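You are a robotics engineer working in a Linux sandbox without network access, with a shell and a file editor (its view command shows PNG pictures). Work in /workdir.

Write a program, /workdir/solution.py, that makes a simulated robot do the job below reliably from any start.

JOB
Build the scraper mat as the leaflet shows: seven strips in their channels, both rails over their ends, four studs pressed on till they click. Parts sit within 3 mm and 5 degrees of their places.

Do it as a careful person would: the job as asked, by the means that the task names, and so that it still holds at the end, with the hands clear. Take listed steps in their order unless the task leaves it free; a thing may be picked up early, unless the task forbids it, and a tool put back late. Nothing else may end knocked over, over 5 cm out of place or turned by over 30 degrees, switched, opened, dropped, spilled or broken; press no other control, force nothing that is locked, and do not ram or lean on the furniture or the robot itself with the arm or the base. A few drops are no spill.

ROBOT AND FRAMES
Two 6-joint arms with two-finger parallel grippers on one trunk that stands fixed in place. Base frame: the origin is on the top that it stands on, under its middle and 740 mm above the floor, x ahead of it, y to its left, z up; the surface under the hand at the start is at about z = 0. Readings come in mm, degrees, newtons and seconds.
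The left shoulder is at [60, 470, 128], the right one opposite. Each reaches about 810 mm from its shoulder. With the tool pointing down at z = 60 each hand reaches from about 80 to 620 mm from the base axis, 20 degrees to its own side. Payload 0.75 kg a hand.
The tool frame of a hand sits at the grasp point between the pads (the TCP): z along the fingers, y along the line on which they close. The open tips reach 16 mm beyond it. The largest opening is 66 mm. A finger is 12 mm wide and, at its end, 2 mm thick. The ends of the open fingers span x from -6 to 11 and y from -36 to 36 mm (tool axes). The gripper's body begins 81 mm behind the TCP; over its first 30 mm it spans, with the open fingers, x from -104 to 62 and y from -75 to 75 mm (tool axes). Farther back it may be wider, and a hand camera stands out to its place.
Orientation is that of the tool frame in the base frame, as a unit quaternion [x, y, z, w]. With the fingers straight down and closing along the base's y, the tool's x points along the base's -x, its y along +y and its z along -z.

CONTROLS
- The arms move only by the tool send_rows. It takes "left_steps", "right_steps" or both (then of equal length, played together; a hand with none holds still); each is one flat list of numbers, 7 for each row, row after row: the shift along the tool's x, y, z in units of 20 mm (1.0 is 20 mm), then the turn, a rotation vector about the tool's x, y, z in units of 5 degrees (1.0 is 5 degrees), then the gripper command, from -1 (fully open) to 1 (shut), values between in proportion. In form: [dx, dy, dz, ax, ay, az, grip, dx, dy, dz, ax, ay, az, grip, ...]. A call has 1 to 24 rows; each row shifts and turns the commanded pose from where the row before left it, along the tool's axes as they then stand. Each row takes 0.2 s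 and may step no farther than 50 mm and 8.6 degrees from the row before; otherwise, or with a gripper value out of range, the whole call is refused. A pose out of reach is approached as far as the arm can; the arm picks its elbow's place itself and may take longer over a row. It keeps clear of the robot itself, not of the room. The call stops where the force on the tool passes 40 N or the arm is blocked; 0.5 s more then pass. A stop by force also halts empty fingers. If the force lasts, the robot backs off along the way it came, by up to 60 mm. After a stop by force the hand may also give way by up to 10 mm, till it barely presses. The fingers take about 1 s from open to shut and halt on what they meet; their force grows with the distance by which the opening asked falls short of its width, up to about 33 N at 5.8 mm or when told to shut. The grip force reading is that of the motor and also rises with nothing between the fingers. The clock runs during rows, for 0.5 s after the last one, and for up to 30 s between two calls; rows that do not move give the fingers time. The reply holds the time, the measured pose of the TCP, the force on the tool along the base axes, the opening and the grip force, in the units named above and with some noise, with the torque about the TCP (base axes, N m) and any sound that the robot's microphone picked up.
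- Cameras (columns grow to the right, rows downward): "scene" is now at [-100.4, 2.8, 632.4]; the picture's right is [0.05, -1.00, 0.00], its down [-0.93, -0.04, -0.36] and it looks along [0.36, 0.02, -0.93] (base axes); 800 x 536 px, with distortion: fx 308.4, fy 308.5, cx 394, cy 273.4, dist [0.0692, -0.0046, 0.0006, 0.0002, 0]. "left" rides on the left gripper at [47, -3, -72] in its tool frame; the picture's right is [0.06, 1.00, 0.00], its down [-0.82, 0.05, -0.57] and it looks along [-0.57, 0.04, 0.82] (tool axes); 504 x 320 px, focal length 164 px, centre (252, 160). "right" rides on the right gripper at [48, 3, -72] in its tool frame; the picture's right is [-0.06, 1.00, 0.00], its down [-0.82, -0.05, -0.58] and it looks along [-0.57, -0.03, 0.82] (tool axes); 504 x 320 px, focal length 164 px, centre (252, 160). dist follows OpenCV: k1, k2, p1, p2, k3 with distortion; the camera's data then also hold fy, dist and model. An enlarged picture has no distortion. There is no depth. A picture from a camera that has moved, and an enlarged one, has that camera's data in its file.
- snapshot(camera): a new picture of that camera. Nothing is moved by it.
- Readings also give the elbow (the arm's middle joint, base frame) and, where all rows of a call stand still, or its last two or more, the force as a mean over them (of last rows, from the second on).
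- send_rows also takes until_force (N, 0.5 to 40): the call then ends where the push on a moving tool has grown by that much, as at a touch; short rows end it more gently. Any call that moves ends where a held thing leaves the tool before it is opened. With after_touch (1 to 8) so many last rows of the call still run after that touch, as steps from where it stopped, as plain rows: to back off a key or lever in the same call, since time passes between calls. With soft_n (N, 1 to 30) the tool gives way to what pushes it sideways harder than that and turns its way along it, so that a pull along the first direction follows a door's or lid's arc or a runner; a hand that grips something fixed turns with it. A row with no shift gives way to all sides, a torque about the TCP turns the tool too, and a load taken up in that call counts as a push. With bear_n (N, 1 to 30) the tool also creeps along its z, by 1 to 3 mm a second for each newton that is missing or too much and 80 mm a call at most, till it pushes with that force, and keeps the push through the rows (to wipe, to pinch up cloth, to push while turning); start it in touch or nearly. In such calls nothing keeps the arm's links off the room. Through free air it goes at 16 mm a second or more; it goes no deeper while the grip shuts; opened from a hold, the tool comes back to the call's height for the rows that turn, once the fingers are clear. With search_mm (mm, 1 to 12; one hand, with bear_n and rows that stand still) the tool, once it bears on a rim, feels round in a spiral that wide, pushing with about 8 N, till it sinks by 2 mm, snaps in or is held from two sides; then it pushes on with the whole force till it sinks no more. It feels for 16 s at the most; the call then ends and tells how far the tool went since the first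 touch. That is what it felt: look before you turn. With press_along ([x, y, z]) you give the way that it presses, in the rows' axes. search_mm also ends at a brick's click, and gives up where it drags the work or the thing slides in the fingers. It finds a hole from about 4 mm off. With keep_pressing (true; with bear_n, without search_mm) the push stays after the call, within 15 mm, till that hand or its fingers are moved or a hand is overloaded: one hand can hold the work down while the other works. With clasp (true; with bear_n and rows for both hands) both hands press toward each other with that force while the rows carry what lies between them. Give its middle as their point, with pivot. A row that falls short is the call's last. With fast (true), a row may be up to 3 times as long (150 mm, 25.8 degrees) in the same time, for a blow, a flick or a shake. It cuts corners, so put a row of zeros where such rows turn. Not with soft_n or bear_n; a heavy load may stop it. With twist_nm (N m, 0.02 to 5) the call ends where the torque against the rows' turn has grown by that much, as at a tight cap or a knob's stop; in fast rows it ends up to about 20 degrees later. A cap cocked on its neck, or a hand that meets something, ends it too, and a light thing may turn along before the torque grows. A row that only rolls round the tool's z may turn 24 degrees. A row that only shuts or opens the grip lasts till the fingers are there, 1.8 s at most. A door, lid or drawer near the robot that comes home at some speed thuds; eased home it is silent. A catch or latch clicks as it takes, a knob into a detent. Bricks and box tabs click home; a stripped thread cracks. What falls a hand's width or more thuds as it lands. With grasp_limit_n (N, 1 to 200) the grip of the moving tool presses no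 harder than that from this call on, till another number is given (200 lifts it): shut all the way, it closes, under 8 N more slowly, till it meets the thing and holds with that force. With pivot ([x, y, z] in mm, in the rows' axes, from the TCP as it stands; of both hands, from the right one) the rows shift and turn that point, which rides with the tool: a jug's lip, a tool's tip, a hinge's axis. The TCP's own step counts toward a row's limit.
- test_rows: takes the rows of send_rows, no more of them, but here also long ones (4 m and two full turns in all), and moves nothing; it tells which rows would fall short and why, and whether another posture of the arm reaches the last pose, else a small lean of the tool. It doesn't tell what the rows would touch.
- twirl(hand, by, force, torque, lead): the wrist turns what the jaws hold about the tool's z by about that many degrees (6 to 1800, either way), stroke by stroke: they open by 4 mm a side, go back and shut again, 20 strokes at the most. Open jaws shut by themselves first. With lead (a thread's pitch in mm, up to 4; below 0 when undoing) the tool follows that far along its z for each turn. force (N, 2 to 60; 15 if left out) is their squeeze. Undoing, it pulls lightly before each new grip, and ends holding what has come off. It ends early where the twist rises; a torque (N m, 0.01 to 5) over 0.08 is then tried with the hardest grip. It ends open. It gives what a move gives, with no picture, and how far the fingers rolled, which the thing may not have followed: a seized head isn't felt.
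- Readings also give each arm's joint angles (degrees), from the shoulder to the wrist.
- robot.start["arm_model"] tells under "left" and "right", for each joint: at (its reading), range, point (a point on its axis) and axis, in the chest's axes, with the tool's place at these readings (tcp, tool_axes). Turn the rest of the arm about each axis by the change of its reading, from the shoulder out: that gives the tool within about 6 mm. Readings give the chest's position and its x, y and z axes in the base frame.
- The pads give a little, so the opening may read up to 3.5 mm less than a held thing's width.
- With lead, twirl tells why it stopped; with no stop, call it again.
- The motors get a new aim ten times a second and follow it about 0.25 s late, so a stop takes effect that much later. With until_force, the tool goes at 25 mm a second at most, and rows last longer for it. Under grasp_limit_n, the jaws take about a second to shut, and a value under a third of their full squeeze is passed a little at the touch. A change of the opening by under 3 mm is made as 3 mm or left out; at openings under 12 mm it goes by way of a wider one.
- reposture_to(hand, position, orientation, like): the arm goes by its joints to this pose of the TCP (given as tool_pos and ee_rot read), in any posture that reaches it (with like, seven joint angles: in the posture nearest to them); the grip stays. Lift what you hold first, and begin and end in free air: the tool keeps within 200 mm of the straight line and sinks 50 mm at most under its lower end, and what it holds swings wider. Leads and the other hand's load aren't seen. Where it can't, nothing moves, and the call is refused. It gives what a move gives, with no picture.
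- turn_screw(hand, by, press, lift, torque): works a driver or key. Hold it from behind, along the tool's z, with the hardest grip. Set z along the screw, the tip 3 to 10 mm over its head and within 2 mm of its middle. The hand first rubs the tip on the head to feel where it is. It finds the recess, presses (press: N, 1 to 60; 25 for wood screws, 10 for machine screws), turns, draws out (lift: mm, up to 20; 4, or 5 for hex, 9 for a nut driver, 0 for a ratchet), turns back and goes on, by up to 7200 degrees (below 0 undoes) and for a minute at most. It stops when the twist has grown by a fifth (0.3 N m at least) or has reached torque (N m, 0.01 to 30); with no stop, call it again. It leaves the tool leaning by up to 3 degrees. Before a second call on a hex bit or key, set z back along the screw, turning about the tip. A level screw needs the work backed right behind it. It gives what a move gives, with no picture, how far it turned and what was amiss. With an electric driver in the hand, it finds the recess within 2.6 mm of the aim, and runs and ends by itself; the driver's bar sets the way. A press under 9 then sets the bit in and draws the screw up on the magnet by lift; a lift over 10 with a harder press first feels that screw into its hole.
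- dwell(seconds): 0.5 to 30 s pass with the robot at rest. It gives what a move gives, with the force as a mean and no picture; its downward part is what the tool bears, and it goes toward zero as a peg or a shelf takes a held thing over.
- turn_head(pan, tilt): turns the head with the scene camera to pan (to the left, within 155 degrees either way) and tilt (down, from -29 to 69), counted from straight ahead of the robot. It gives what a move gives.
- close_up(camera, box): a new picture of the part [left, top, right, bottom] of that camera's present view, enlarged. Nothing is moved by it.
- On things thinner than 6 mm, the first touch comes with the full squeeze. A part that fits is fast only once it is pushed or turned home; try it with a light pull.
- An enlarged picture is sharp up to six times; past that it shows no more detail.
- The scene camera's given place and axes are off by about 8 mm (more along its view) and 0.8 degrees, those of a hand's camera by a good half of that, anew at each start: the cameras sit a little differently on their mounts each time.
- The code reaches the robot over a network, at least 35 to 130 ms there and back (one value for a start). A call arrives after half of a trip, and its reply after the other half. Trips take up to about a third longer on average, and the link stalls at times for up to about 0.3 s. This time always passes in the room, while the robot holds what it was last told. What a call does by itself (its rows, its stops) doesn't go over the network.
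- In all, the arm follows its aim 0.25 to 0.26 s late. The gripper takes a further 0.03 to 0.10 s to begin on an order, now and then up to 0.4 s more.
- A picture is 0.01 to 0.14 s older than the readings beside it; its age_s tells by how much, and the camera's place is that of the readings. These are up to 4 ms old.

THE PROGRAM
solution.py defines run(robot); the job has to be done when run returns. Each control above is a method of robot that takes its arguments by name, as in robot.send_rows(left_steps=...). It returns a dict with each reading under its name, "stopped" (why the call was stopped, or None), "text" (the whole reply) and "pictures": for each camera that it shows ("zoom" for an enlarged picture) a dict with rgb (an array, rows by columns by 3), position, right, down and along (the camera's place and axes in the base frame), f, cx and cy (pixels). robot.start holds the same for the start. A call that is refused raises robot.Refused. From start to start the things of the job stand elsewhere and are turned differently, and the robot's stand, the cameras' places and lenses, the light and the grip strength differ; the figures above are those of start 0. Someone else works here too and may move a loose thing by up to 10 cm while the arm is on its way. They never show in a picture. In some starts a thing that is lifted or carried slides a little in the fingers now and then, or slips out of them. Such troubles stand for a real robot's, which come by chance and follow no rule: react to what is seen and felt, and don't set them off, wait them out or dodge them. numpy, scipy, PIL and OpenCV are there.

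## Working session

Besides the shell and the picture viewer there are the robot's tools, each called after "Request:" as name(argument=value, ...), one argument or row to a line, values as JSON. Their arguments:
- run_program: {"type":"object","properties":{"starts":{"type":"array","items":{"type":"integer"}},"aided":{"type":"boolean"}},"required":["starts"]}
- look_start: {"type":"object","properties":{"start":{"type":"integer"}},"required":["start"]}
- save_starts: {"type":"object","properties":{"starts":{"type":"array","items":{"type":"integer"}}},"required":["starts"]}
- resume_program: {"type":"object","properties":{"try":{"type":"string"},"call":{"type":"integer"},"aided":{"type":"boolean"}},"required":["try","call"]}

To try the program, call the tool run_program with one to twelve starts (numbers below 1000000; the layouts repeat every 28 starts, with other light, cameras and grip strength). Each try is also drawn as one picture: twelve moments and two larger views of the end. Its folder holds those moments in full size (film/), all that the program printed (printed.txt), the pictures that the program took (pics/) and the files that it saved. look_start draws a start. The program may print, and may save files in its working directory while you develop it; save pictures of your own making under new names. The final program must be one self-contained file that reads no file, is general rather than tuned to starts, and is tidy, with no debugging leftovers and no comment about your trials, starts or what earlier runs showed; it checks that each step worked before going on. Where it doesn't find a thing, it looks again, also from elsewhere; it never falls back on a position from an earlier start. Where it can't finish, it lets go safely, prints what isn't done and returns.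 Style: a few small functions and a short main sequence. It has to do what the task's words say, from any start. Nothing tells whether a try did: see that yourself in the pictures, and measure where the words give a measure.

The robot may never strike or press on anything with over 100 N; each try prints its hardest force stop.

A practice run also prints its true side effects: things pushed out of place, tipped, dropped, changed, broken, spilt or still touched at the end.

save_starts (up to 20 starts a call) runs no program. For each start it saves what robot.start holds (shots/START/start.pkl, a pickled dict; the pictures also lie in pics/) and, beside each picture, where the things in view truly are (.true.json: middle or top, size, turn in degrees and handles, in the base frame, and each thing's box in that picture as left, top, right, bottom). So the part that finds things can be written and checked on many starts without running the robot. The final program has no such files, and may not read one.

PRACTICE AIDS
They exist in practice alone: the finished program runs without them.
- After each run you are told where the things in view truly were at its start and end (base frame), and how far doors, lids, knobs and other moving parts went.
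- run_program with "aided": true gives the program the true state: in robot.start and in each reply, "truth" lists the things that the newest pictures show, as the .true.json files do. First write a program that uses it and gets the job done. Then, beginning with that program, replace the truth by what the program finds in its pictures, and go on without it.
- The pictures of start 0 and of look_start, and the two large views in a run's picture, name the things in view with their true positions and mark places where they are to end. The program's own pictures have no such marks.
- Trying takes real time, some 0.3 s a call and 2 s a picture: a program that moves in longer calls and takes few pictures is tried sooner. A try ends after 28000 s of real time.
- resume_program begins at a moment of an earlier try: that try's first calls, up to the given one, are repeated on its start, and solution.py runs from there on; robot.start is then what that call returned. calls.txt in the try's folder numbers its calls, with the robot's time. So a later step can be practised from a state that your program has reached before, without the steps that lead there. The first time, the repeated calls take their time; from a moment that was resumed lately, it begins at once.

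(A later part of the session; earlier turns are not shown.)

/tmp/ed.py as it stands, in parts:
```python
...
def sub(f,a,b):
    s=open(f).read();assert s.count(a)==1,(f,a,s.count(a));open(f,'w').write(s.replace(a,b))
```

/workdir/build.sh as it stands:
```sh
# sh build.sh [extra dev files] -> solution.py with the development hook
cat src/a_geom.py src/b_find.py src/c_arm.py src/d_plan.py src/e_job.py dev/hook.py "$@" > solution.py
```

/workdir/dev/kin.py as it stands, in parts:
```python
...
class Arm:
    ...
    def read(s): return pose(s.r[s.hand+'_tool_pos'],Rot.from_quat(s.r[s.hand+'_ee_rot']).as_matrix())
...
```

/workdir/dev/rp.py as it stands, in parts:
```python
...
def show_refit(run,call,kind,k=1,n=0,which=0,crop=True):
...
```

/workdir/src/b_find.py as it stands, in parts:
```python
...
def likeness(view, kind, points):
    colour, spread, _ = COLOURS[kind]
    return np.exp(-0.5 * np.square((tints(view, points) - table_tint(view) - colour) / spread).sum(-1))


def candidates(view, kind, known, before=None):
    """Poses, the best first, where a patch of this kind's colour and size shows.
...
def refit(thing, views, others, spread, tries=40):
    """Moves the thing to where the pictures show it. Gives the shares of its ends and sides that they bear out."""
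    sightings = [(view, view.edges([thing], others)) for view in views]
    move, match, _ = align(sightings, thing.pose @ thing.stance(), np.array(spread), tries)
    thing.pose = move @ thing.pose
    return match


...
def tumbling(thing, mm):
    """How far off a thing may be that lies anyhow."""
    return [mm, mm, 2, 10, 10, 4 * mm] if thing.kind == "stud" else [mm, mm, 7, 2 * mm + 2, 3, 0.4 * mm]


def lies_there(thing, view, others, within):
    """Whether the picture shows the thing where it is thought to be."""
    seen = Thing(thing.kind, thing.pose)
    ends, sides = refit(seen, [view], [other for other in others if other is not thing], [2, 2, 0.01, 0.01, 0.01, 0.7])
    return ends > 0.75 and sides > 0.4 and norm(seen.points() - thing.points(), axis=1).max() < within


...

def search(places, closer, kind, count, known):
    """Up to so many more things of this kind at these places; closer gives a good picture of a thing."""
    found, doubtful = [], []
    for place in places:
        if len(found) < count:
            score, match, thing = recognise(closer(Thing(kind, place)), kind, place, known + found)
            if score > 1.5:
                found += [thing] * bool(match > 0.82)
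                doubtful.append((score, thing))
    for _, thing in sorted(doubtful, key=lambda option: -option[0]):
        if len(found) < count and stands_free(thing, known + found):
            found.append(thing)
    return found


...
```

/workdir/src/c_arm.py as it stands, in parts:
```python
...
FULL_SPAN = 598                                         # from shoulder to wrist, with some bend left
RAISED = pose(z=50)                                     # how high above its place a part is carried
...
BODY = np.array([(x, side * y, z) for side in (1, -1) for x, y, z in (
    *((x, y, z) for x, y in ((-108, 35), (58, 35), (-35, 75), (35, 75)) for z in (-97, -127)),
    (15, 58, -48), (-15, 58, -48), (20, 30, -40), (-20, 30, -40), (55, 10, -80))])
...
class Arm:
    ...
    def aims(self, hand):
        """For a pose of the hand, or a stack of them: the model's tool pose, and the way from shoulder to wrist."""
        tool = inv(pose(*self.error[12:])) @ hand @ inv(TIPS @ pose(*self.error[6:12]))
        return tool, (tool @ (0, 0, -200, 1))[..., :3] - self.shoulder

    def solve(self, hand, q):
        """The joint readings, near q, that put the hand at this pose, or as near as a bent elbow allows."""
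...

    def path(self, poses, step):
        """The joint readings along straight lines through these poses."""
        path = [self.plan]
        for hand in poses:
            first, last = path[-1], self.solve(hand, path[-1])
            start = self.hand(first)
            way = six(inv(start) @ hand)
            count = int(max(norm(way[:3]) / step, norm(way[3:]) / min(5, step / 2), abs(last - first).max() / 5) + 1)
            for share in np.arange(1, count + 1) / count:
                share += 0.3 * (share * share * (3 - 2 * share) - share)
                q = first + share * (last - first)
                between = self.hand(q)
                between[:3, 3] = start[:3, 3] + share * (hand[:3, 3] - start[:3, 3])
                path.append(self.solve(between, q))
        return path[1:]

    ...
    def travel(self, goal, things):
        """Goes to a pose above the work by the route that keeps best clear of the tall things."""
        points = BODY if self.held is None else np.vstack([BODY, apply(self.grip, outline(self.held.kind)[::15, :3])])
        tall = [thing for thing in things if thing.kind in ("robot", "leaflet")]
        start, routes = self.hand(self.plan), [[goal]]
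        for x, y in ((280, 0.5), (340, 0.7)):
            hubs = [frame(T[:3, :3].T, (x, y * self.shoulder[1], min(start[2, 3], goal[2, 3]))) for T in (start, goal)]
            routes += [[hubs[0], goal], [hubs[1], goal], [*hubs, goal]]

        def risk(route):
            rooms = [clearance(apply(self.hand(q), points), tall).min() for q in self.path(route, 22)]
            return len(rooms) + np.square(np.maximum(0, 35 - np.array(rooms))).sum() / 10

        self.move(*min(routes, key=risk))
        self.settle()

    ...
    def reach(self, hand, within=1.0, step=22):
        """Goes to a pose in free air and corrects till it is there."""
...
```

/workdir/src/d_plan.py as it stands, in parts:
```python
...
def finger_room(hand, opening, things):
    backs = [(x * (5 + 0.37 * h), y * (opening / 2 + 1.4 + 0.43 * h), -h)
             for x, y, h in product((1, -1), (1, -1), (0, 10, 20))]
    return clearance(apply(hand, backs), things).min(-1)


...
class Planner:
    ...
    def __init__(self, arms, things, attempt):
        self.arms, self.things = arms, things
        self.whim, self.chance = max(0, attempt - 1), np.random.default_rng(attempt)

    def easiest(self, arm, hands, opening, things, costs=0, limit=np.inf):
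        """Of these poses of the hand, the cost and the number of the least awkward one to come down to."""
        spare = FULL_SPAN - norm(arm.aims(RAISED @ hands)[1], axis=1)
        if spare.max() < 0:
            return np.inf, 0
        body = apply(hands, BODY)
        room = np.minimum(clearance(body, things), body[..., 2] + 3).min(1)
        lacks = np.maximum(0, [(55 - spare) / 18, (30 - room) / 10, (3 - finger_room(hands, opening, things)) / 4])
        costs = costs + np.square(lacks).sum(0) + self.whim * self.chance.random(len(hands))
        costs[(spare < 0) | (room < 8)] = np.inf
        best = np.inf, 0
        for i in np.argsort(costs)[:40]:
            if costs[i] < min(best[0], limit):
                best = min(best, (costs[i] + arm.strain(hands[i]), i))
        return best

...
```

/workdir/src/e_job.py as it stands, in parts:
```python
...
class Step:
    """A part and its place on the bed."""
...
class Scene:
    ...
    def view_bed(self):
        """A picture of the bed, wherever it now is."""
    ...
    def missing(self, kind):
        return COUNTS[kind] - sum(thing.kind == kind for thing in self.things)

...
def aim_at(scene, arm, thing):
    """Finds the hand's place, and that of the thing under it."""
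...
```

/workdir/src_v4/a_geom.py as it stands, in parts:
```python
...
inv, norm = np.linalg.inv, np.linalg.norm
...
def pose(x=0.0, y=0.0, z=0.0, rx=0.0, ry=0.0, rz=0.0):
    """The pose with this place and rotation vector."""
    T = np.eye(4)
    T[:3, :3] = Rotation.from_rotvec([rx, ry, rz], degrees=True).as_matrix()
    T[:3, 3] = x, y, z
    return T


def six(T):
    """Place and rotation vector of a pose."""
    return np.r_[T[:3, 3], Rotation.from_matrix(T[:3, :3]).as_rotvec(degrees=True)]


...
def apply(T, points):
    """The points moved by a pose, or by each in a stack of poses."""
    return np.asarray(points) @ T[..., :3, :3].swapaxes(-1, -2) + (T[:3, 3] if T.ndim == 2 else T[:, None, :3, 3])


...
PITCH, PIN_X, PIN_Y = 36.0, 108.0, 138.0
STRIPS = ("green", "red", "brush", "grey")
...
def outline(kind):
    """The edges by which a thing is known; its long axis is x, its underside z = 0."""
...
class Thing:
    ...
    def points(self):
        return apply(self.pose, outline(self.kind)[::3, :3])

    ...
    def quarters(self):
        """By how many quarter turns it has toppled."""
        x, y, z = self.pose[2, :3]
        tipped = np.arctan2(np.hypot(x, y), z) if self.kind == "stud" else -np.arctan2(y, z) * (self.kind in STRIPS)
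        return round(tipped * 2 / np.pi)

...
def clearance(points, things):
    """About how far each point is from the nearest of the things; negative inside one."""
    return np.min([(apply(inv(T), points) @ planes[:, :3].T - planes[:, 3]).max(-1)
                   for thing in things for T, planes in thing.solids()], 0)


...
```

```bash
cd /workdir; cat src/e_job.py; cat dev/hook.py; cat dev/sum.sh
```

```text
# ---------------------------------------------------------------- the job

COUNTS = {"leaflet": 1, "green": 1, "red": 2, "brush": 2, "grey": 2, "rail": 2, "stud": 4}
ATTEMPTS = 14
PECKS = [pose(x, y) for x, y in ((0, 0), (0, 0), (1, 0), (-0.5, 0.9), (-0.5, -0.9))]


@dataclass(eq=False)
class Step:
    """A part and its place on the bed."""
    kind: str
    place: np.ndarray
    clicked: bool = False
    coaxed: int = 0


def layers():
    """The leaflet's steps: the strips from the middle outward, the rails, the studs."""
    return ([Step(STRIPS[abs(k)], pose(0, PITCH * k, CHANNEL_FLOOR)) for k in (0, 1, -1, 2, -2, 3, -3)],
            [Step("rail", pose(x, 0, BED_TOP, rz=90)) for x in (PIN_X, -PIN_X)],
            [Step("stud", pose(x, y, RAIL_TOP + 1)) for x, y in PINS])


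class Scene:
    """What is known of the table."""

    def __init__(self, robot):
        self.head, self.stand = Head(robot), Thing("robot", pose())
        self.fitted, self.loose = {}, []
        self.handled = self.before = None       # the part last taken, and the table before this step
        for pan, tilt in ((0, 60), (0, 50), (20, 60), (-20, 60)):
            self.head.turn(pan, tilt)
            self.bed = self.head.find_bed()
            if self.bed:
                return
        raise Trouble("the bed isn't to be seen")

    @property
    def mat(self):
        return [self.bed, *self.fitted.values()]

    @property
    def things(self):
        return self.mat + self.loose + [self.stand]

    def marks(self, arm):
        """What the hand can take its bearings from."""
        return self.mat + [t for t in self.loose if t.kind in SIZES and t is not arm.held and not t.askew_in]

    def put_bed(self, place):
        self.bed.pose = place
        for step, part in self.fitted.items():
            part.pose = place @ step.place

    def follow_bed(self, arm=None, within=2):
        """The bed isn't fixed: finds it again near its place. Gives the picture, and whether that shows it."""
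        view, seen = self.head.close_up(self.bed), Thing("bed", self.bed.pose)
        view.solids = arm.solids() if arm else []
        shown = refit(seen, [view], self.things, sliding(seen, within), 20 * within).mean() > 0.6
        if shown:
            self.put_bed(seen.pose)
        return view, shown

    def view_bed(self):
        """A picture of the bed, wherever it now is."""
        view, shown = self.follow_bed()
        for place in [] if shown else [self.bed.pose] + candidates(self.head.view(), "bed", []):
            if not shown:
                self.put_bed(place)
                view, shown = self.follow_bed(within=8)[0], self.follow_bed()[1]
        if not shown:
            raise Trouble("the bed isn't to be seen")
        return view

    def shows_in_place(self, step):
        """Whether the step's part sits in its place; it then belongs to the mat."""
        self.fitted.pop(step, None)
        self.loose = [thing for thing in self.loose if thing is not self.handled and not thing.askew_in]
        view, part = self.view_bed(), Thing(step.kind, self.bed.pose @ step.place)
        if lies_there(part, view, self.things, 2.5):
            self.fitted[step], self.handled, self.before = part, None, None
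        return step in self.fitted

    def missing(self, kind):
        return COUNTS[kind] - sum(thing.kind == kind for thing in self.things)

    def find(self, kind, view, closer, before=None):
        if self.missing(kind):
            places = candidates(view, kind, self.things, before)
            if before and self.handled:
                places.insert(1, level(self.handled.pose))
            self.loose += search(places, closer, kind, self.missing(kind), self.things)

    def survey(self, wanted):
        """Checks where the loose things lie, and searches for the missing ones."""
        whole = self.head.view()
        self.before = self.before or whole
        self.loose = [thing for thing in self.loose if lies_there(thing, whole, self.things, 3)]
        for kind in COUNTS:
            if kind != wanted or not self.handled:
                self.find(kind, whole, self.head.close_up)
        self.find(wanted, whole, self.head.close_up, self.before)


def park(scene, arms):
    for arm in arms:
        if not arm.parked():
            arm.travel(arm.home, scene.things)


def look_round(scene, arms, kind):
    """Searches from elsewhere: with each hand's camera, and past the arms while they stand differently."""
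    missing = scene.missing(kind)
    for arm in arms:
        side = np.sign(arm.shoulder[1])
        for x, y, turn in ((340, 150, -20), (420, 430, 10), (260, 620, 60), (190, 230, -100)):
            hand = pose(x, side * y, 130, rz=side * turn) @ DOWN
            if scene.missing(kind) == missing and clearance(apply(hand, BODY), scene.things).min() > 25:
                arm.travel(hand, scene.things)
                scene.find(kind, scene.head.view(), scene.head.close_up, scene.before)
                with suppress(Trouble):
                    view = arm.look(scene.marks(arm), scene.things)
                    scene.find(kind, view, lambda thing: view, view)
        park(scene, arms)


def aim_at(scene, arm, thing):
    """Finds the hand's place, and that of the thing under it."""
    view = arm.look(scene.marks(arm) + [thing] * bool(thing.askew_in), scene.things)
    views, spread = ([view, thing.askew_in], tumbling(thing, 3)) if thing.askew_in else ([view], sliding(thing, 2))
    match = refit(thing, views, scene.things, spread)
    if match.mean() < 0.8:
        others = [other for other in scene.things if other is not thing]
        _, share, seen = recognise(view, thing.kind, level(thing.pose @ thing.stance()), others)
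        if share > 0.9 and abs(seen.quarters()) != abs(thing.quarters()):
            thing.pose, thing.askew_in = seen.pose, seen.askew_in
            raise Trouble("it lies another way up")
    if match[1] < 0.5:
        raise Trouble("it is no longer there")


def pick(scene, carry):
    arm, thing, approach = carry.arm, carry.thing, carry.approach
    between = width(thing.kind, carry.hold)
    room = finger_room(thing.pose @ approach, between + 11, [other for other in scene.things if other is not thing])
    arm.opening = between + 11 + np.clip(room - 4, 0, 10)
    arm.travel(pose(z=62) @ thing.pose @ approach, scene.things)
    aim_at(scene, arm, thing)
    scene.handled = thing
    arm.reach(pose(z=9) @ thing.pose @ approach @ pose(z=-8), 2.5)
    aim_at(scene, arm, thing)
    arm.reach(thing.pose @ approach, 1.5, 5)
    arm.take(thing, carry.hold, between)


def put_down(scene, arm, spot):
    arm.travel(RAISED @ spot @ inv(arm.grip), scene.things)
    with suppress(Trouble):
        arm.watch_part(arm.look(scene.marks(arm), scene.things), scene.head.close_up(arm.held), scene.things)
    arm.reach(pose(z=8) @ spot @ inv(arm.grip), 3, 10)
    arm.move(pose(z=-2) @ spot @ inv(arm.grip), step=4)
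    arm.let_go()


def sight(scene, arm, bed_hidden=False):
    """Measures afresh where the bed, the hand and the part in it are."""
    above, _ = scene.follow_bed(arm)
    arm.watch_part(arm.view() if bed_hidden else arm.look(scene.mat, scene.things), above, scene.things)


def lay_strip(scene, arm, place, turn):
    """Sets one corner into the channel, slides it home against the walls and lays the strip flat."""
    side = np.sign(arm.shoulder[1])

    def at(end, wall, depth, pitch, roll):
        corner = pose(115.8 - end, side * (12.6 - wall), BED_TOP - CHANNEL_FLOOR - depth)
        tilted = corner @ pose(ry=pitch) @ pose(rx=-side * roll) @ pose(-115, -side * 12, 0)
        return scene.bed.pose @ place @ tilted @ turn @ inv(arm.grip)

    arm.reach(at(6, 5, -10, 3, 12), 2, 10)
    sight(scene, arm)
    arm.reach(at(6, 5, -6, 3, 12), 1.2)
    for stage in ((6, 5, 7.5, 3, 12), (-3, 5, 8, 3, 12), (-3, 5, 7, 0, 12), (-2, -2.5, 7, 0, 12), (-1, -1.5, 8, 0, 0)):
        arm.move(at(*stage), step=4)


def thread_on(scene, arm, place, turn):
    """Lowers a rail or a stud over the pins; where it comes to stand on them, lifts it and aims again."""
    def at(height, shift=pose()):
        return pose(z=height - place[2, 3]) @ scene.bed.pose @ place @ shift @ turn @ inv(arm.grip)

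    for shift in PECKS:
        arm.reach(at(PIN_TOP + 10), 2, 6)
        for within in (1, 0.8):
            sight(scene, arm, arm.held.kind == "rail")
            arm.reach(at(PIN_TOP + 3, shift), within)
        arm.move(at(PIN_TOP - 3, shift), step=2)
        arm.move(at(18, shift), step=3)
        if arm.held.pose[2, 3] < 23.2 and norm((arm.held.pose - scene.bed.pose @ place)[:2, 3]) < 2.7:
            return
    raise Trouble("it doesn't go over the pins")


def fit(scene, carry, step):
    """Carries a part to its place on the bed and fits it there."""
    arm, turn = carry.arm, inv(scene.bed.pose @ step.place) @ carry.goal
    inward = 0.4 * (scene.bed.pose[:2, 3] - carry.goal[:2, 3]) * (step.kind == "rail")      # for a good view
    arm.travel(pose(*inward) @ RAISED @ carry.goal @ inv(arm.grip), scene.things)
    sight(scene, arm)
    arm.clicked = False
    (lay_strip if step.kind in STRIPS else thread_on)(scene, arm, step.place, turn)
    arm.let_go()
    step.clicked = arm.clicked


def press(scene, planner, step):
    """Presses a stud with the shut fingertips, harder and harder, till it clicks."""
    stud = scene.fitted[step]
    carry = planner.next_carry([stud], stud.pose)
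    arm, hand = carry.arm, carry.goal @ carry.hold
    corner = 4 * hand[:2, 2] / max(0.2, norm(hand[:2, 2]))      # leaning tips touch with a corner
    tips = pose(*(stud.pose - hand)[:2, 3] + corner, PIN_TOP + 7 - hand[2, 3]) @ hand
    arm.opening, arm.clicked = 0, False
    arm.travel(pose(z=40) @ tips, scene.things)
    for height in (14, 6):
        arm.look(scene.mat, scene.things)
        arm.reach(pose(z=height) @ tips, height / 6, 10)
    try:
        arm.move(pose(z=-5) @ tips, step=2)
        base = arm.joints
        for newtons in range(10, 44, 3):
            if not arm.clicked:
                arm.push(base, newtons)
        arm.push(base, 0)
    finally:
        step.clicked = arm.clicked
    arm.rise()


def raised_end(rail, place):
    """Where one end of a rail still stands on its pin while the other has gone down, if it does."""
    ends = [place @ pose(x) for x in (PIN_Y, -PIN_Y)]
    holes = apply(rail.pose, [(PIN_Y, 0, 0), (-PIN_Y, 0, 0)])
    low, high = sorted(((holes[norm(holes - end[:3, 3], axis=1).argmin()] - end[:3, 3], end) for end in ends),
                       key=lambda pair: pair[0][2])
    if low[0][2] < 8 and norm(low[0][:2]) < 5 and norm(high[0][:2]) < 8:
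        return high[1]


def coax_rail(scene, planner, rail, end):
    """Rocks the raised end of a rail between the open fingers, till it drops over its pin."""
    raised = Thing("rail", pose(z=PIN_TOP - BED_TOP - 1) @ end)
    carry = planner.carry(raised, raised.pose[None], without=rail)
    if not carry.arm:
        raise Trouble("no arm reaches it")
    arm, cage = carry.arm, raised.pose @ carry.hold
    arm.opening, scene.handled = 44, rail
    arm.travel(RAISED @ cage, scene.things)
    arm.look(scene.mat + [rail], scene.things)
    arm.reach(cage, 1.5, 5)
    arm.move(*[cage @ pose(y=y) for y in (10, -10, 0)], step=1.5)
    arm.rise()


def bring(scene, arms, step, attempt):
    """Brings a part one move nearer to its place; one that has fallen comes first."""
    scene.survey(step.kind)
    if scene.missing(step.kind) and (scene.handled or not any(t.kind == step.kind for t in scene.loose)):
        look_round(scene, arms, step.kind)
    parts = [thing for thing in scene.loose if thing.kind == step.kind]
    parts = [part for part in parts if part.askew_in or part.quarters()][:1] or parts
    if not parts:
        raise Trouble("it isn't to be found")
    planner, place = Planner(arms, scene.things, attempt), scene.bed.pose @ step.place
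    end = raised_end(parts[0], place) if step.kind == "rail" else None
    if end is not None and step.coaxed < 2:
        step.coaxed += 1
        return coax_rail(scene, planner, parts[0], end)
    carry, step.coaxed = planner.next_carry(parts, place), 0
    pick(scene, carry)
    if norm(carry.goal[:3, 3] - place[:3, 3]) < 1:
        fit(scene, carry, step)
    else:
        put_down(scene, carry.arm, carry.goal)


def recover(scene, arm):
    """After a mishap: lifts the hand, and lays a part that it still holds back where it came from, or else down."""
    for attempt in range(4):
        with suppress(Trouble):
            if arm.held and (attempt > 1 or arm.gap < 3):
                arm.let_go()
            arm.withdraw()
            if arm.held:
                put_down(scene, arm, arm.source)
            return


def do_step(scene, arms, step):
    """Goes on with a step till the scene camera shows it done, and a stud has been heard to click."""
    for attempt in range(ATTEMPTS):
        try:
            park(scene, arms)
            if step.kind == "stud" and step.clicked:
                scene.fitted[step] = Thing("stud", scene.bed.pose @ step.place)
                return
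            if not scene.shows_in_place(step):
                bring(scene, arms, step, attempt)
            elif step.kind == "stud":
                press(scene, Planner(arms, scene.things, attempt), step)
            else:
                return
        except Trouble as trouble:
            print(f"{step.kind}: {trouble}")
            for arm in arms:
                if not arm.parked():
                    recover(scene, arm)
    park(scene, arms)
    raise Trouble("it doesn't go into its place")


def run(robot):
    arms = [Arm(robot, side) for side in ("left", "right")]
    strips, rails, studs = layers()
    left = strips + strips + rails + rails + studs      # a second round checks each layer before it is covered
    try:
        for arm in arms:
            arm.find_fingers()
        scene = Scene(robot)
        while left:
            do_step(scene, arms, left[0])
            left.pop(0)
    except Trouble as trouble:
        print(f"Not done ({trouble}):", ", ".join(step.kind for step in dict.fromkeys(left)))


# ======================= development only
import pickle,time as _t,json as _j
np.set_printoptions(precision=1,suppress=True,linewidth=220)
LOG=[];NPIC=[0];CALL=[0]
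def say(*a):
    with open('log.txt','a') as f: print(f'[{CALL[0]}]',*a,file=f)
class Rec:
    def __init__(s,robot): s.robot=robot;s.start=robot.start;s.Refused=robot.Refused
    def __getattr__(s,n):
        def f(**k):
            try: r=getattr(s.robot,n)(**k)
            except Exception as e: say('REFUSED',n,e);raise
            CALL[0]+=1
            if r.get('stopped'): say('STOPPED',r['stopped'])
            for l in r.get('text','').split('\n'):
                if l.strip() and 'joints allow' not in l and 'stops so far' not in l and not l.startswith(('left_','right_','clock','chest','head pan')) and n in('send_rows','dwell','reposture_to'): say('TEXT',l[:300])
            return r
        return f
_vi=View.__init__
def _v(s,*a,**k): _vi(s,*a,**k);s.call=CALL[0]
View.__init__=_v
def trace(name,show,after=None):
    f=globals()[name]
    def g(*a,**k):
        say(name.upper(),*show(*a))
        try: r=f(*a,**k)
        except Trouble as t: say('TROUBLE in',name,t);raise
        if after: say(name.upper(),'->',*after(r,*a))
        return r
    globals()[name]=g
def onbed(sc,t): return six(inv(sc.bed.pose)@t.pose)
def tt(t): return (t.kind,six(t.pose@t.stance()),'q%d'%t.quarters(),'askew' if t.askew_in else '')
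trace('pick',lambda sc,c:(c.arm.side,*tt(c.thing),'cost %.1f'%c.cost,'hold',six(inv(c.thing.stance())@c.approach@DOWN),'goal',six(c.goal)),lambda r,sc,c:(six(c.hold@c.arm.grip),))
trace('sight',lambda *a:(),lambda r,sc,arm,*a:(onbed(sc,arm.held),'grip',six(DOWN@arm.grip)))
trace('put_down',lambda sc,arm,spot:(six(spot),))
trace('lay_strip',lambda *a:(),lambda r,sc,arm,*a:(onbed(sc,arm.held),))
trace('thread_on',lambda *a:(),lambda r,sc,arm,*a:(onbed(sc,arm.held),))
trace('press',lambda *a:(),lambda r,sc,p,st:(st.clicked,))
trace('coax_rail',lambda sc,arms,rail,end:(onbed(sc,rail),end[:3,3]))
trace('recover',lambda *a:())
trace('look_round',lambda *a:(a[2],))
trace('bring',lambda sc,arms,st,n:(st.kind,n))
trace('do_step',lambda sc,arms,st:(st.kind,st.place[:2,3]),lambda *a:('ok',))
_ff=Arm.find_fingers
def _f(s):
    m=s.mount;r=_ff(s);say('FINGERS',s.side,r,six(m@inv(s.mount)));return r
Arm.find_fingers=_f
_push=Arm.push
def _p(s,base,n):
    try: _push(s,base,n)
    finally: say('PUSH',n,np.array(s.readings[s.side+'_force']),s.hand()[:3,3],'CLICK'*s.clicked)
Arm.push=_p
_sip=Scene.shows_in_place
def _si(s,step):
    h=s.handled;r=_sip(s,step);say('SEATED' if h or r else 'empty',step.kind,r);return r
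Scene.shows_in_place=_si
_send=Arm.send
def _s(s,rows,**k):
    try: _send(s,rows,**k)
    finally:
        LOG.append(dict(side=s.side,call=CALL[0],plan=s.plan,q=s.joints,cmd=s.plan-s.sag+s.slack*PLAY,slack=s.slack,F=s.readings[s.side+'_force'],M=s.readings[s.side+'_torque'],rates=s.tool(s.joints,True),hand=s.hand(),held=s.held and s.held.kind))
        d=s.hand()@inv(s.hand(s.plan))
        say(' ',s.side[0],len(rows),'at',s.hand()[:3,3],'off',s.hand()[:3,3]-s.hand(s.plan)[:3,3],six(d)[3:],'dq',np.array2string(s.joints-s.plan,precision=2),'F',np.array(s.readings[s.side+'_force']),'gap',s.gap,s.readings[s.side+'_gripper_force'],'t',s.readings['clock'])
Arm.send=_s
_learn=Arm.learn
def _l(s,view,edges,pivot,rates,tries):
    h=s.hand();g=s.grip;m=_learn(s,view,edges,pivot,rates,tries)
    say('  learn',s.side[0],tries,'match %.2f %.2f'%tuple(m),len(edges),'shift',s.hand()[:3,3]-h[:3,3],np.array2string(six(s.hand()@inv(h))[3:],precision=2),'' if not s.held else six(inv(g)@s.grip))
    return m
Arm.learn=_l
EV=[]
def th(ts): return [(t.kind,t.pose.copy()) for t in ts]
def state(s): return dict(side=s.side,q=s.joints,gap=s.gap,mount=s.mount,error=s.error.copy(),doubt=s.doubt.copy(),grip=s.grip,held=s.held and th([s.held])[0],call=CALL[0])
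_look=Arm.look
def _lk(s,marks,others):
    EV.append(dict(state(s),what='look',marks=th(marks),others=th([t for t in others if t not in marks and t is not s.held])));return _look(s,marks,others)
Arm.look=_lk
_watch=Arm.watch_part
def _w(s,view,above,others):
    EV.append(dict(state(s),what='watch',above=above.pose,others=th([t for t in others if t is not s.held])));return _watch(s,view,above,others)
Arm.watch_part=_w
_refit=refit;QUIET=[0]
def refit(thing,views,others,spread,tries=40):
    T=thing.pose;m=_refit(thing,views,others,spread,tries)
    if QUIET[0]: return m
    say('  refit',thing.kind,'match %.2f %.2f'%tuple(m),'moved',np.array2string(six(inv(T)@thing.pose),precision=2),'at',six(thing.pose))
    EV.append(dict(what='refit',call=CALL[0],kind=thing.kind,pose=T,views=[(v.call,v.pose,v.solids) for v in views],others=th([t for t in others if t is not thing]),spread=spread,tries=tries))
    return m
_rec=recognise
def recognise(view,kind,place,known):
    QUIET[0]=1;r=_rec(view,kind,place,known);QUIET[0]=0
    say('  recognise',kind,six(place)[[0,1,5]],'-> %.1f %.2f'%r[:2],*(tt(r[2]) if r[2] else ()))
    EV.append(dict(what='recognise',call=CALL[0],kind=kind,place=place,view=(view.call,view.pose,view.solids),others=th(known),found=r[2] and r[2].pose))
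    return r
_cand=candidates
def candidates(view,kind,known,before=None):
    r=_cand(view,kind,known,before)
    EV.append(dict(what='candidates',call=CALL[0],kind=kind,view=(view.call,view.pose,view.solids),before=before and (before.call,before.pose),others=th(known),found=r))
    return r
_run=run
def run(robot):
    try: _run(Rec(robot))
    finally: pickle.dump(LOG,open('log.pkl','wb'));pickle.dump(EV,open('ev.pkl','wb'))
#!/bin/sh
# summary of runs: sh dev/sum.sh 016
for d in runs/$1_*; do echo "== $d $(grep -c 'DO_STEP -> ok' $d/log.txt)/22 steps, $(tail -1 $d/calls.txt)"; grep -E "TROUBLE in (bring|press)|SEATED .* False|COAX|LOOK_R|REFUSED|heard: [^s]|PICK [lr].*(q[-12]|askew)" $d/log.txt | cut -c1-${2:-125}; done
```

```bash
cd /workdir; cp -r src src_v5; cat /tmp/ed.py; grep -n -B3 -A12 "SEATED stud False" runs/019_start150/log.txt | cut -c1-190 | grep -v "^[0-9]*-\[[0-9]*\]   [lr] " | head -60; cat dev/t11.py
```

```text
import re
def sub(f,a,b):
    s=open(f).read();assert s.count(a)==1,(f,a,s.count(a));open(f,'w').write(s.replace(a,b))
1014-[513]   refit bed match 1.00 0.99 moved [ 0.01  0.02 -0.    0.   -0.    0.01] at [354.7  98.7  -0.    0.   -0.   -1.2]
1015-[513]   refit stud match 0.69 0.80 moved [-0.19  0.19 -0.    0.    0.   -0.  ] at [459.7 -41.3  21.    0.   -0.   -1.2]
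1016:[513] SEATED stud False
1017-[513] BRING stud 1
1018-[514]   refit leaflet match 1.00 1.00 moved [-0.17 -0.34  0.   -0.   -0.    0.13] at [544.1  94.4   0.    0.    0.   -1.2]
1019-[514]   refit stud match 1.00 1.00 moved [-0.02 -0.1  -0.    0.    0.    0.  ] at [ 581.5 -155.1   -0.    -0.    -0.     1.8]
1020-[515]   recognise stud [476. -44.   0.] -> 2.7 0.97 stud [456.6 -41.3  29.6  -1.7   5.1  37.2] q1 askew
1021-[515] PICK right stud [456.6 -41.3  29.6  -1.7   5.1  37.2] q1 askew cost 6.1 hold [  0.  -0.  -1.  -0. -34.  -0.] goal [ 352.1 -160.     5.4  -31.2   -0.1  176.9]
1023-[517]   learn r 200 match 0.89 0.85 378 shift [ 1.  -0.6 -0.1] [-0.16 -0.   -0.72] 
1024-[517]   learn r 1 match 0.89 0.85 379 shift [-0.1  0.1  0. ] [-0.05 -0.04 -0.08] 
1025-[517]   refit stud match 0.83 0.79 moved [ 0.24 -0.84  0.24 -1.45 -0.82  0.05] at [ 460.6  -37.2   28.8   98.6   35.1 -110. ]
1028-[520]   learn r 200 match 0.90 0.91 179 shift [-0.3 -0.   0.2] [-0.17 -0.09 -0.03] 
exec(open('/workdir/dev/rp.py').read())
for run in sorted(glob.glob('runs/01[89]_*')):
    E=events(run);e=[e for e in E if e['what']=='candidates' and e['kind']=='brush'][0]
    c,p,s=e['view'];v=pic(run,c);v.pose=p
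    found=[(x['kind'],x['found']) for x in E if x['what']=='recognise' and x['call']<40 and x['found'] is not None and x['kind'] in('brush','grey')]
    out=[]
    for k,T in found:
        pts=apply(T,np.stack(np.meshgrid(np.arange(-80,81,4.),[-5,0,5],[21.]),-1).reshape(-1,3)[None])
        t=np.median(tints(v,pts)[0],0)-table_tint(v);out.append(f'{k}:{t[0]:.2f}')
    print(run[-3:],'table %.0f'%np.exp(table_tint(v)[0]),*out)
```

```bash
cd /workdir; cat dev/rp.py; cat dev/t6.py; cat dev/t8.py
```

```text
import sys;sys.path.insert(0,'/workdir/dev')
from dbg import *
exec(''.join(open(f'/workdir/src/{n}.py').read() for n in('a_geom','b_find','c_arm')))
COL=[(255,0,255),(0,255,255),(255,80,0),(255,80,0),(255,0,0),(0,255,0),(0,0,255),(0,160,255)]
def draw(view,edges,k=1,text=''):
    im=cv2.resize((255*(view.rgb[:,:,::-1]/255.)**.7).astype(np.uint8),None,fx=k,fy=k,interpolation=cv2.INTER_CUBIC)
    if len(edges):
        r,n=probe(view,edges,np.eye(4),5);ok=abs(n[:,10])<1.5
        for (u,v),o in zip(view.project(edges[:,:3]),ok): cv2.circle(im,(int(((u+.5)*k-.5)*16),int(((v+.5)*k-.5)*16)),10 if k==1 else 16,(0,255,0) if o else (255,0,255),-1,cv2.LINE_AA,4)
    cv2.putText(im,text,(5,im.shape[0]-8),0,.6,(0,255,255));return im
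def pic(run,n):
    calls=[int(l.split()[0]) for l in open(run+'/calls.txt') if 'close_up' in l or 'snapshot' in l]
    files=sorted((f for f in glob.glob(f'{run}/pics/*.png') if '/000_' not in f),key=lambda f:int(os.path.basename(f).split('_')[0]))
    return View(load_pic(files[calls.index(n)]))
def things(l): return [Thing(*t[:2]) for t in l]
class R: pass
def arm_at(run,ev):
    s=int(run.split('start')[1].strip('/'))%28
    r=R();r.start=pickle.load(open(f'/workdir/shots/{s}/start.pkl','rb'));a=Arm(r,ev['side'])
    a.readings=dict(a.readings);q=np.zeros(7);q[JOINTS]=ev['q'];a.readings[a.side+'_joint angles']=q;a.readings[a.side+'_finger_gap']=ev['gap']
    a.mount,a.error,a.doubt,a.grip=ev['mount'],ev['error'].copy(),ev['doubt'].copy(),ev['grip'];a.held=ev["held"] and Thing(*ev["held"][:2])
    return a
def events(run): return pickle.load(open(run+'/ev.pkl','rb'))
def show_look(run,call,k=2):
    ev=[e for e in events(run) if e['what']=='look' and e['call']==call-1][0];a=arm_at(run,ev);v=pic(run,call);a.view=lambda:a.attach(v)
    marks=things(ev['marks']);others=marks+things(ev['others'])+([a.held] if a.held else [])
    try: a.look(marks,others)
    except Trouble: pass
    return draw(v,v.edges(marks,others),k,f'look {call}')
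def show_bed(run,call,k=1):
    ev=[e for e in events(run) if e['what']=='watch' and e['call']==call+1][0];a=arm_at(run,ev);v=pic(run,call);v.pose=ev['above'];v.solids=a.solids()
    ts=things(ev['others']);mat=[t for t in ts if t.pose[2,3]>1 or t.kind=='bed']
    return draw(v,v.edges(mat,ts+[a.held]),k,f'bed {call}')
def show_refit(run,call,kind,k=1,n=0,which=0,crop=True):
    ev=[e for e in events(run) if e['what']=='refit' and e['kind']==kind and e['call']==call][n]
    vs=[]
    for c,p,s in ev['views']: v=pic(run,c);v.pose=p;v.solids=s;vs.append(v)
    t=Thing(kind,ev['pose']);others=things(ev['others']);m=refit(t,vs,others,ev['spread'],ev['tries'])
    v=vs[which];e=v.edges([t],others);im=draw(v,e,k)
    if crop and len(e):
        uv=v.project(e[:,:3])*k;a=np.maximum(uv.min(0)-40*k,0).astype(int);b=(uv.max(0)+40*k).astype(int);im=im[a[1]:b[1],a[0]:b[0]].copy()
    cv2.putText(im,f'{run[-3:]} {call} %.2f %.2f'%tuple(m),(5,18),0,.6,(0,255,255));return im
import sys;sys.path[:0]=['/workdir/dev','/workdir/src']
from dbg import *;import time
exec(open('src/a_geom.py').read()+open('src/b_find.py').read())
class FH(Head):
    def view(s,points=None):
        vs=[View(z) for z in D['zooms']+[D['scene']]]
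        for v in vs: v.pose=v.given@s.error
        return vs[-1] if points is None else next((v for v in vs if v.shows(points).all()),vs[-1])
for f in sorted(glob.glob('runs/009_*/data.pkl')+glob.glob('runs/010_*/data.pkl'))[int(sys.argv[1])::int(sys.argv[2])]:
    s=int(f.split('start')[1].split('/')[0]);D=pickle.load(open(f,'rb'));LOG=[]
    tl=truth_list(s)
    if s==12: tl[-1]=('bed',345,100,0)
    t0=time.time();h=FH(None);bed=h.find_bed();things=[bed,Thing("robot",pose())];whole=h.view()
    for k,n in dict(leaflet=1,green=1,red=2,brush=2,grey=2,rail=2,stud=4).items(): things+=search(candidates(whole,k,things),h.close_up,k,n,things)
    b=[t for t in tl if t[0]=='bed'][0];W=pose(b[1],b[2])@inv(bed.pose);errs=[]
    for k,x,y,a in tl:
        e=[np.r_[(W@t.pose)[:2,3]-[x,y],(heading(W@t.pose)-a+90)%180-90 if k!='stud' else 0] for t in things if t.kind==k]
        errs.append(min(e,key=norm) if e else np.full(3,99))
    lf=[six(W@t.pose)[[0,1,2,5]] for t in things if t.kind=='leaflet']
    print(s,len(things),'max',abs(np.array(errs)).max(0),'leaf',lf,'%.1fs'%(time.time()-t0),[(t.kind,t.quarters(),bool(t.askew_in)) for t in things if t.quarters() or t.askew_in],flush=True)
import sys,time;sys.path.insert(0,'dev')
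from dbg import *
exec(''.join(open(f'src/{n}.py').read() for n in('a_geom','b_find','c_arm','d_plan','e_job')))
class R: pass
def setup(s):
    r=R();r.start=pickle.load(open(f'shots/{s}/start.pkl','rb'));arms=[Arm(r,x) for x in('left','right')]
    things=[Thing(k,pose(x,y,rz=0 if k=='bed' else a)) for k,x,y,a in truth_list(s)]
    bed=[t for t in things if t.kind=='bed'][0]
    lf=[t for t in json.load(open(f'shots/{s}/pics/000_scene.true.json'))['things'] if t['name']=='leaflet']
    things+=[Thing('robot',pose()),Thing('leaflet',pose(*lf[0]['centre'][:2],rz=lf[0]['yaw']+90)@pose(-96.5) if lf else bed.pose@pose(160))]
    return arms,things,bed
def desc(c):
    h=inv(c.thing.stance())@c.approach;z=h[:3,2];lean=np.degrees(np.arccos(min(1,-z[2])))
    return f"{c.arm.side[0].upper()}{'%.0f'%lean if lean>1 else ''}{'x' if abs(h[0,3])>1 else ''}{'s' if h[2,3]>1.2 else ''}:{c.cost:.0f}"
if __name__=='__main__':
  for s in map(int,sys.argv[1:]):
    arms,things,bed=setup(s);done_=set()
    t0=time.time();out=[]
    for step in sum(layers(),[]):
        kind=step.kind;goal=bed.pose@step.place
        for i in range(3):
            parts=[t for t in things if t.kind==kind and t not in done_]
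            try:
                if not parts: raise Trouble
                c=Planner(arms,things,0).next_carry(parts,goal)
            except Trouble: out.append(kind+':NONE');break
            done=c.goal[2,3]>1
            out.append(f"{kind[:3] if i==0 else '+'}"+desc(c)+('' if done else '@%d,%d'%tuple(c.goal[:2,3])));c.thing.pose=c.goal
            if done: done_.add(c.thing);break
    print(s,'%.0fs'%(time.time()-t0),' '.join(out),flush=True)
```

```bash
cd /workdir; cat > /tmp/a.py <<'E'
exec(open('/workdir/dev/rp.py').read())
im=show_refit('runs/019_start150',513,'stud',k=4);cv2.imwrite('/tmp/m.png',im)
E
python3 /tmp/a.py; grep -h -B1 "SEATED stud True" runs/01[89]_*/log.txt | grep refit | awk '{print $5,$6}' | sort | tr '\n' ';'; echo;  grep -h -B1 "empty stud" runs/01[89]_*/log.txt | grep refit | awk '{print $5,$6}' | sort | tail -5
```

```text
0.98 0.96;0.99 0.96;1.00 1.00;1.00 1.00;1.00 1.00;1.00 1.00;1.00 1.00;1.00 1.00;1.00 1.00;1.00 1.00;1.00 1.00;1.00 1.00;1.00 1.00;1.00 1.00;1.00 1.00;1.00 1.00;1.00 1.00;1.00 1.00;1.00 1.00;1.00 1.00;1.00 1.00;1.00 1.00;1.00 1.00;1.00 1.00;1.00 1.00;1.00 1.00;1.00 1.00;1.00 1.00;1.00 1.00;1.00 1.00;1.00 1.00;1.00 1.00;1.00 1.00;1.00 1.00;1.00 1.00;1.00 1.00;1.00 1.00;1.00 1.00;1.00 1.00;1.00 1.00;1.00 1.00;1.00 1.00;1.00 1.00;1.00 1.00;1.00 1.00;1.00 1.00;1.00 1.00;1.00 1.00;1.00 1.00;1.00 1.00;1.00 1.00;1.00 1.00;1.00 1.00;1.00 1.00;1.00 1.00;1.00 1.00;1.00 1.00;1.00 1.00;1.00 1.00;1.00 1.00;1.00 1.00;1.00 1.00;1.00 1.00;1.00 1.00;1.00 1.00;1.00 1.00;
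0.00 0.00
0.00 0.00
0.00 0.00
0.00 0.00
0.00 0.00
```

View /tmp/m.png

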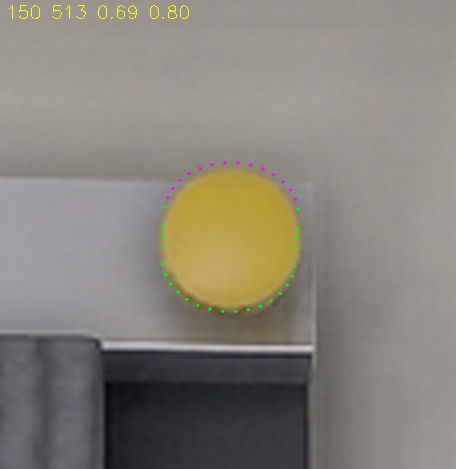

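```bash
cd /workdir; cat > /tmp/e.py <<'E'
exec(open('/tmp/ed.py').read())
B,C,D,J='src/b_find.py','src/c_arm.py','src/d_plan.py','src/e_job.py'
# stud threshold
sub(B,'''    return ends > 0.75 and sides > 0.4 and norm(seen.points() - thing.points(), axis=1).max() < within
''','''    shown = ends > (0.6 if thing.kind == "stud" else 0.75) and sides > 0.4
    return shown and norm(seen.points() - thing.points(), axis=1).max() < within
''')
# colour check
sub(B,'''def search(places, closer, kind, count, known):
    """Up to so many more things of this kind at these places; closer gives a good picture of a thing."""
''','''def has_its_colour(view, thing):
    """Whether an upright strip's pile is more like its kind's than like any other's."""
    if thing.kind not in STRIPS or thing.quarters():
        return True
    pile = apply(thing.pose, [list(product(range(-80, 81, 4), (-5, 0, 5), [21]))])
    return max(STRIPS, key=lambda kind: likeness(view, kind, pile).mean()) == thing.kind


def search(view, places, closer, kind, count, known):
    """Up to so many more things of this kind at these places in the view; closer gives a good picture of a thing."""
''')
sub(B,"            if score > 1.5:\n","            if score > 1.5 and has_its_colour(view, thing):\n")
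sub(J,"search(places, closer,","search(view, places, closer,")
# keep the lowest point up
sub(C,'''    def path(self, poses, step):
        """The joint readings along straight lines through these poses."""
        path = [self.plan]
        for hand in poses:
            first, last = path[-1], self.solve(hand, path[-1])
            start = self.hand(first)
            way = six(inv(start) @ hand)
''','''    def bulk(self):
        """Points of the hand and of the part in it."""
        part = apply(self.grip, outline(self.held.kind)[::7, :3]) if self.held else np.zeros((1, 3))
        return np.vstack([BODY, part])

    def path(self, poses, step):
        """The joint readings along straight lines through these poses; where the hand tilts on the way, it rises."""
        path, bulk = [self.plan], self.bulk()
        for hand in poses:
            first, last = path[-1], self.solve(hand, path[-1])
            start = self.hand(first)
            way, lowest = six(inv(start) @ hand), [apply(T, bulk)[:, 2].min() for T in (start, hand)]
''')
sub(C,'''                between[:3, 3] = start[:3, 3] + share * (hand[:3, 3] - start[:3, 3])
''','''                between[:3, 3] = start[:3, 3] + share * (hand[:3, 3] - start[:3, 3])
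                between[2, 3] += max(0, np.interp(share, (0, 1), lowest) - apply(between, bulk)[:, 2].min())
''')
sub(C,'''        points = BODY if self.held is None else np.vstack([BODY, apply(self.grip, outline(self.held.kind)[::15, :3])])
        tall = [thing for thing in things if thing.kind in ("robot", "leaflet")]
''','''        bulk, tall = self.bulk(), [thing for thing in things if thing.kind in ("robot", "leaflet")]
''')
sub(C,"clearance(apply(self.hand(q), points), tall)","clearance(apply(self.hand(q), bulk), tall)")
sub(J,"for x in (PIN_X, -PIN_X)],\n            [Step(\"stud\"","for x in (-PIN_X, PIN_X)],\n            [Step(\"stud\"")
# own shoulder
sub(D,'''        spare = FULL_SPAN - norm(arm.aims(RAISED @ hands)[1], axis=1)
''','''        spans = arm.aims(RAISED @ hands)[1]
        spare, off_shoulder = FULL_SPAN - norm(spans, axis=1), norm(spans[:, :2], axis=1)
''')
sub(D,'''        lacks = np.maximum(0, [(55 - spare) / 18, (30 - room) / 10, (3 - finger_room(hands, opening, things)) / 4])
''','''        lacks = np.maximum(0, [(55 - spare) / 18, (195 - off_shoulder) / 10, (30 - room) / 10,
                               (3 - finger_room(hands, opening, things)) / 4])
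''')
sub(D,"self.whim, self.chance = max(0, attempt - 1),","self.whim, self.chance = np.clip(attempt - 1, 0, 6),")
# near-place hypothesis
sub(J,'''        self.loose = [thing for thing in self.loose if thing is not self.handled and not thing.askew_in]
        view, part = self.view_bed(), Thing(step.kind, self.bed.pose @ step.place)
        if lies_there(part, view, self.things, 2.5):
            self.fitted[step], self.handled, self.before = part, None, None
''','''        self.loose = [thing for thing in self.loose if thing is not self.handled]
        square = [thing for thing in self.loose if not thing.askew_in]
        view, part = self.view_bed(), Thing(step.kind, self.bed.pose @ step.place)
        if lies_there(part, view, self.mat + square, 2.5):
            self.fitted[step], self.loose, self.handled, self.before = part, square, None, None
        elif self.missing(step.kind) and refit(part, [view], self.things, tumbling(part, 3)).min() > 0.85:
            self.loose.append(Thing(step.kind, part.pose, view))
''')
sub(J,'''    aim_at(scene, arm, thing)
    scene.handled = thing
    arm.reach(pose(z=9) @ thing.pose @ approach @ pose(z=-8), 2.5)
    aim_at(scene, arm, thing)
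''','''    aim_at(scene, arm, thing)
    arm.reach(pose(z=9) @ thing.pose @ approach @ pose(z=-8), 2.5)
    aim_at(scene, arm, thing)
    scene.handled = thing
''')
sub('dev/t6.py',"search(candidates(whole,k,things)","search(whole,candidates(whole,k,things)")
E
python3 /tmp/e.py; grep -n "def has_its" -A7 src/b_find.py; (python3 dev/t6.py 0 2 > /tmp/t6a.txt 2>&1 &) ; python3 dev/t6.py 1 2 2>&1 | cut -c1-150; sleep 5; cut -c1-150 /tmp/t6a.txt
```

```text
135:def has_its_colour(view, thing):
136-    """Whether an upright strip's pile is more like its kind's than like any other's."""
137-    if thing.kind not in STRIPS or thing.quarters():
138-        return True
139-    pile = apply(thing.pose, [list(product(range(-80, 81, 4), (-5, 0, 5), [21]))])
140-    return max(STRIPS, key=lambda kind: likeness(view, kind, pile).mean()) == thing.kind
141-
142-
1 16 max [1.45 1.53 0.36] leaf [array([513.82,  43.35,   0.  ,   2.44])] 15.0s []
11 16 max [1.24 0.69 0.46] leaf [array([536.74,  99.65,   0.  ,   0.06])] 13.3s []
3 16 max [1.11 0.89 0.54] leaf [array([536.41,  49.97,   0.  ,  -0.18])] 14.2s []
5 16 max [1.08 0.98 0.48] leaf [array([512.82, 104.41,   0.  ,  -1.14])] 13.1s []
7 16 max [1.25 1.15 0.56] leaf [array([530.55,  85.28,   0.  ,   0.96])] 17.5s []
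9 16 max [1.29 1.25 0.5 ] leaf [array([500.06,  53.17,   0.  ,  -1.46])] 13.4s []
14 16 max [1.24 0.74 0.56] leaf [array([533.19, 105.41,   0.  ,  -0.43])] 15.8s []
23 16 max [1.32 1.05 0.47] leaf [array([510.11, 159.25,   0.  ,   2.09])] 15.8s []
0 16 max [1.54 1.02 0.66] leaf [array([486.46,  49.87,   0.  ,  -0.18])] 15.0s []
10 16 max [1.09 1.11 0.46] leaf [array([536.46, 100.44,   0.  ,  -0.53])] 14.6s []
2 16 max [1.37 0.51 0.54] leaf [array([503.03, 123.63,   0.  ,  -0.78])] 13.2s []
4 16 max [1.22 1.07 0.45] leaf [array([516.64, 206.27,   0.  ,   4.86])] 13.8s []
6 16 max [1.69 1.36 0.47] leaf [array([508.8 ,  71.78,   0.  ,   1.3 ])] 16.2s []
8 16 max [1.23 0.73 0.4 ] leaf [array([519.03, 218.45,   0.  ,  -3.57])] 13.7s []
12 16 max [1.27 0.84 0.54] leaf [array([525.76, 115.08,   0.  ,  -1.09])] 15.5s []
16 16 max [1.24 0.72 0.37] leaf [array([525.04,  78.91,   0.  ,   0.81])] 14.5s []
```

```bash
cd /workdir; (python3 dev/t8.py 3 2 5 > /tmp/t8a.txt 2>&1 &); python3 dev/t8.py 22 25 6; cat /tmp/t8a.txt; sh build.sh; python3 -c "import ast;ast.parse(open('solution.py').read())"
```

```text
22 13s greR:5@190,20 +L:0 redL:0 redR12:3 bruL:0 bruL12:4 greL:1 greR:0 raiL:2 raiR34:14 stuL:0 stuL:0 stuR12:1 stuR24:4
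25 21s greR12:1 redL:0 redR:1 bruL:0 bruL:5@130,0 +R:0 greL:0 greR:0 raiR:2 raiL24:9 stuR:5@130,0 +L:0 stuR24:5 stuR12:4 stuR24:4
6 21s greR:5@130,0 +L:0 redL:0 redR:5@130,0 +L:0 bruL:0 bruL:1 greL:0 greR12:1 raiL:3 raiR:10@150,20 +L12:5 stuL24:3 stuR:5@130,0 +L:0 stuR12:2 stuR:0
3 27s greR:5@150,40 +L:0 redL:0 redR12:3 bruL:0 bruL12:4 greL:0 greR:1 raiL:2 raiR:10@130,60 +L12:5 stuR:5@130,0 +L:0 stuR12:6@130,0 +L:0 stuR24:3 stuR24:6
2 20s greR:5@130,0 +L:0 redL:0 redR:5@130,0 +L:0 bruL:0 bruL:1 greL:0 greR12:2 raiL:3 raiR12:11@150,60 +L12:6 stuL24:5 stuR:5@130,0 +L:0 stuR12:3 stuR:0
```

```bash
cd /workdir; python3 - <<'E'
exec(open('/tmp/ed.py').read())
sub('src/e_job.py',"for x in (-PIN_X, PIN_X)],\n            [Step(\"stud\"","for x in (PIN_X, -PIN_X)],\n            [Step(\"stud\"")
E
(python3 dev/t8.py 3 > /tmp/t8a.txt 2>&1 &); python3 dev/t8.py 22; sleep 8; cat /tmp/t8a.txt; sh build.sh
```

```text
22 14s greR:5@190,20 +L:0 redL:0 redR12:3 bruL:0 bruL12:4 greL:1 greR:0 raiL12:5 raiR12:3 stuL:0 stuL:0 stuR12:1 stuR24:4
```

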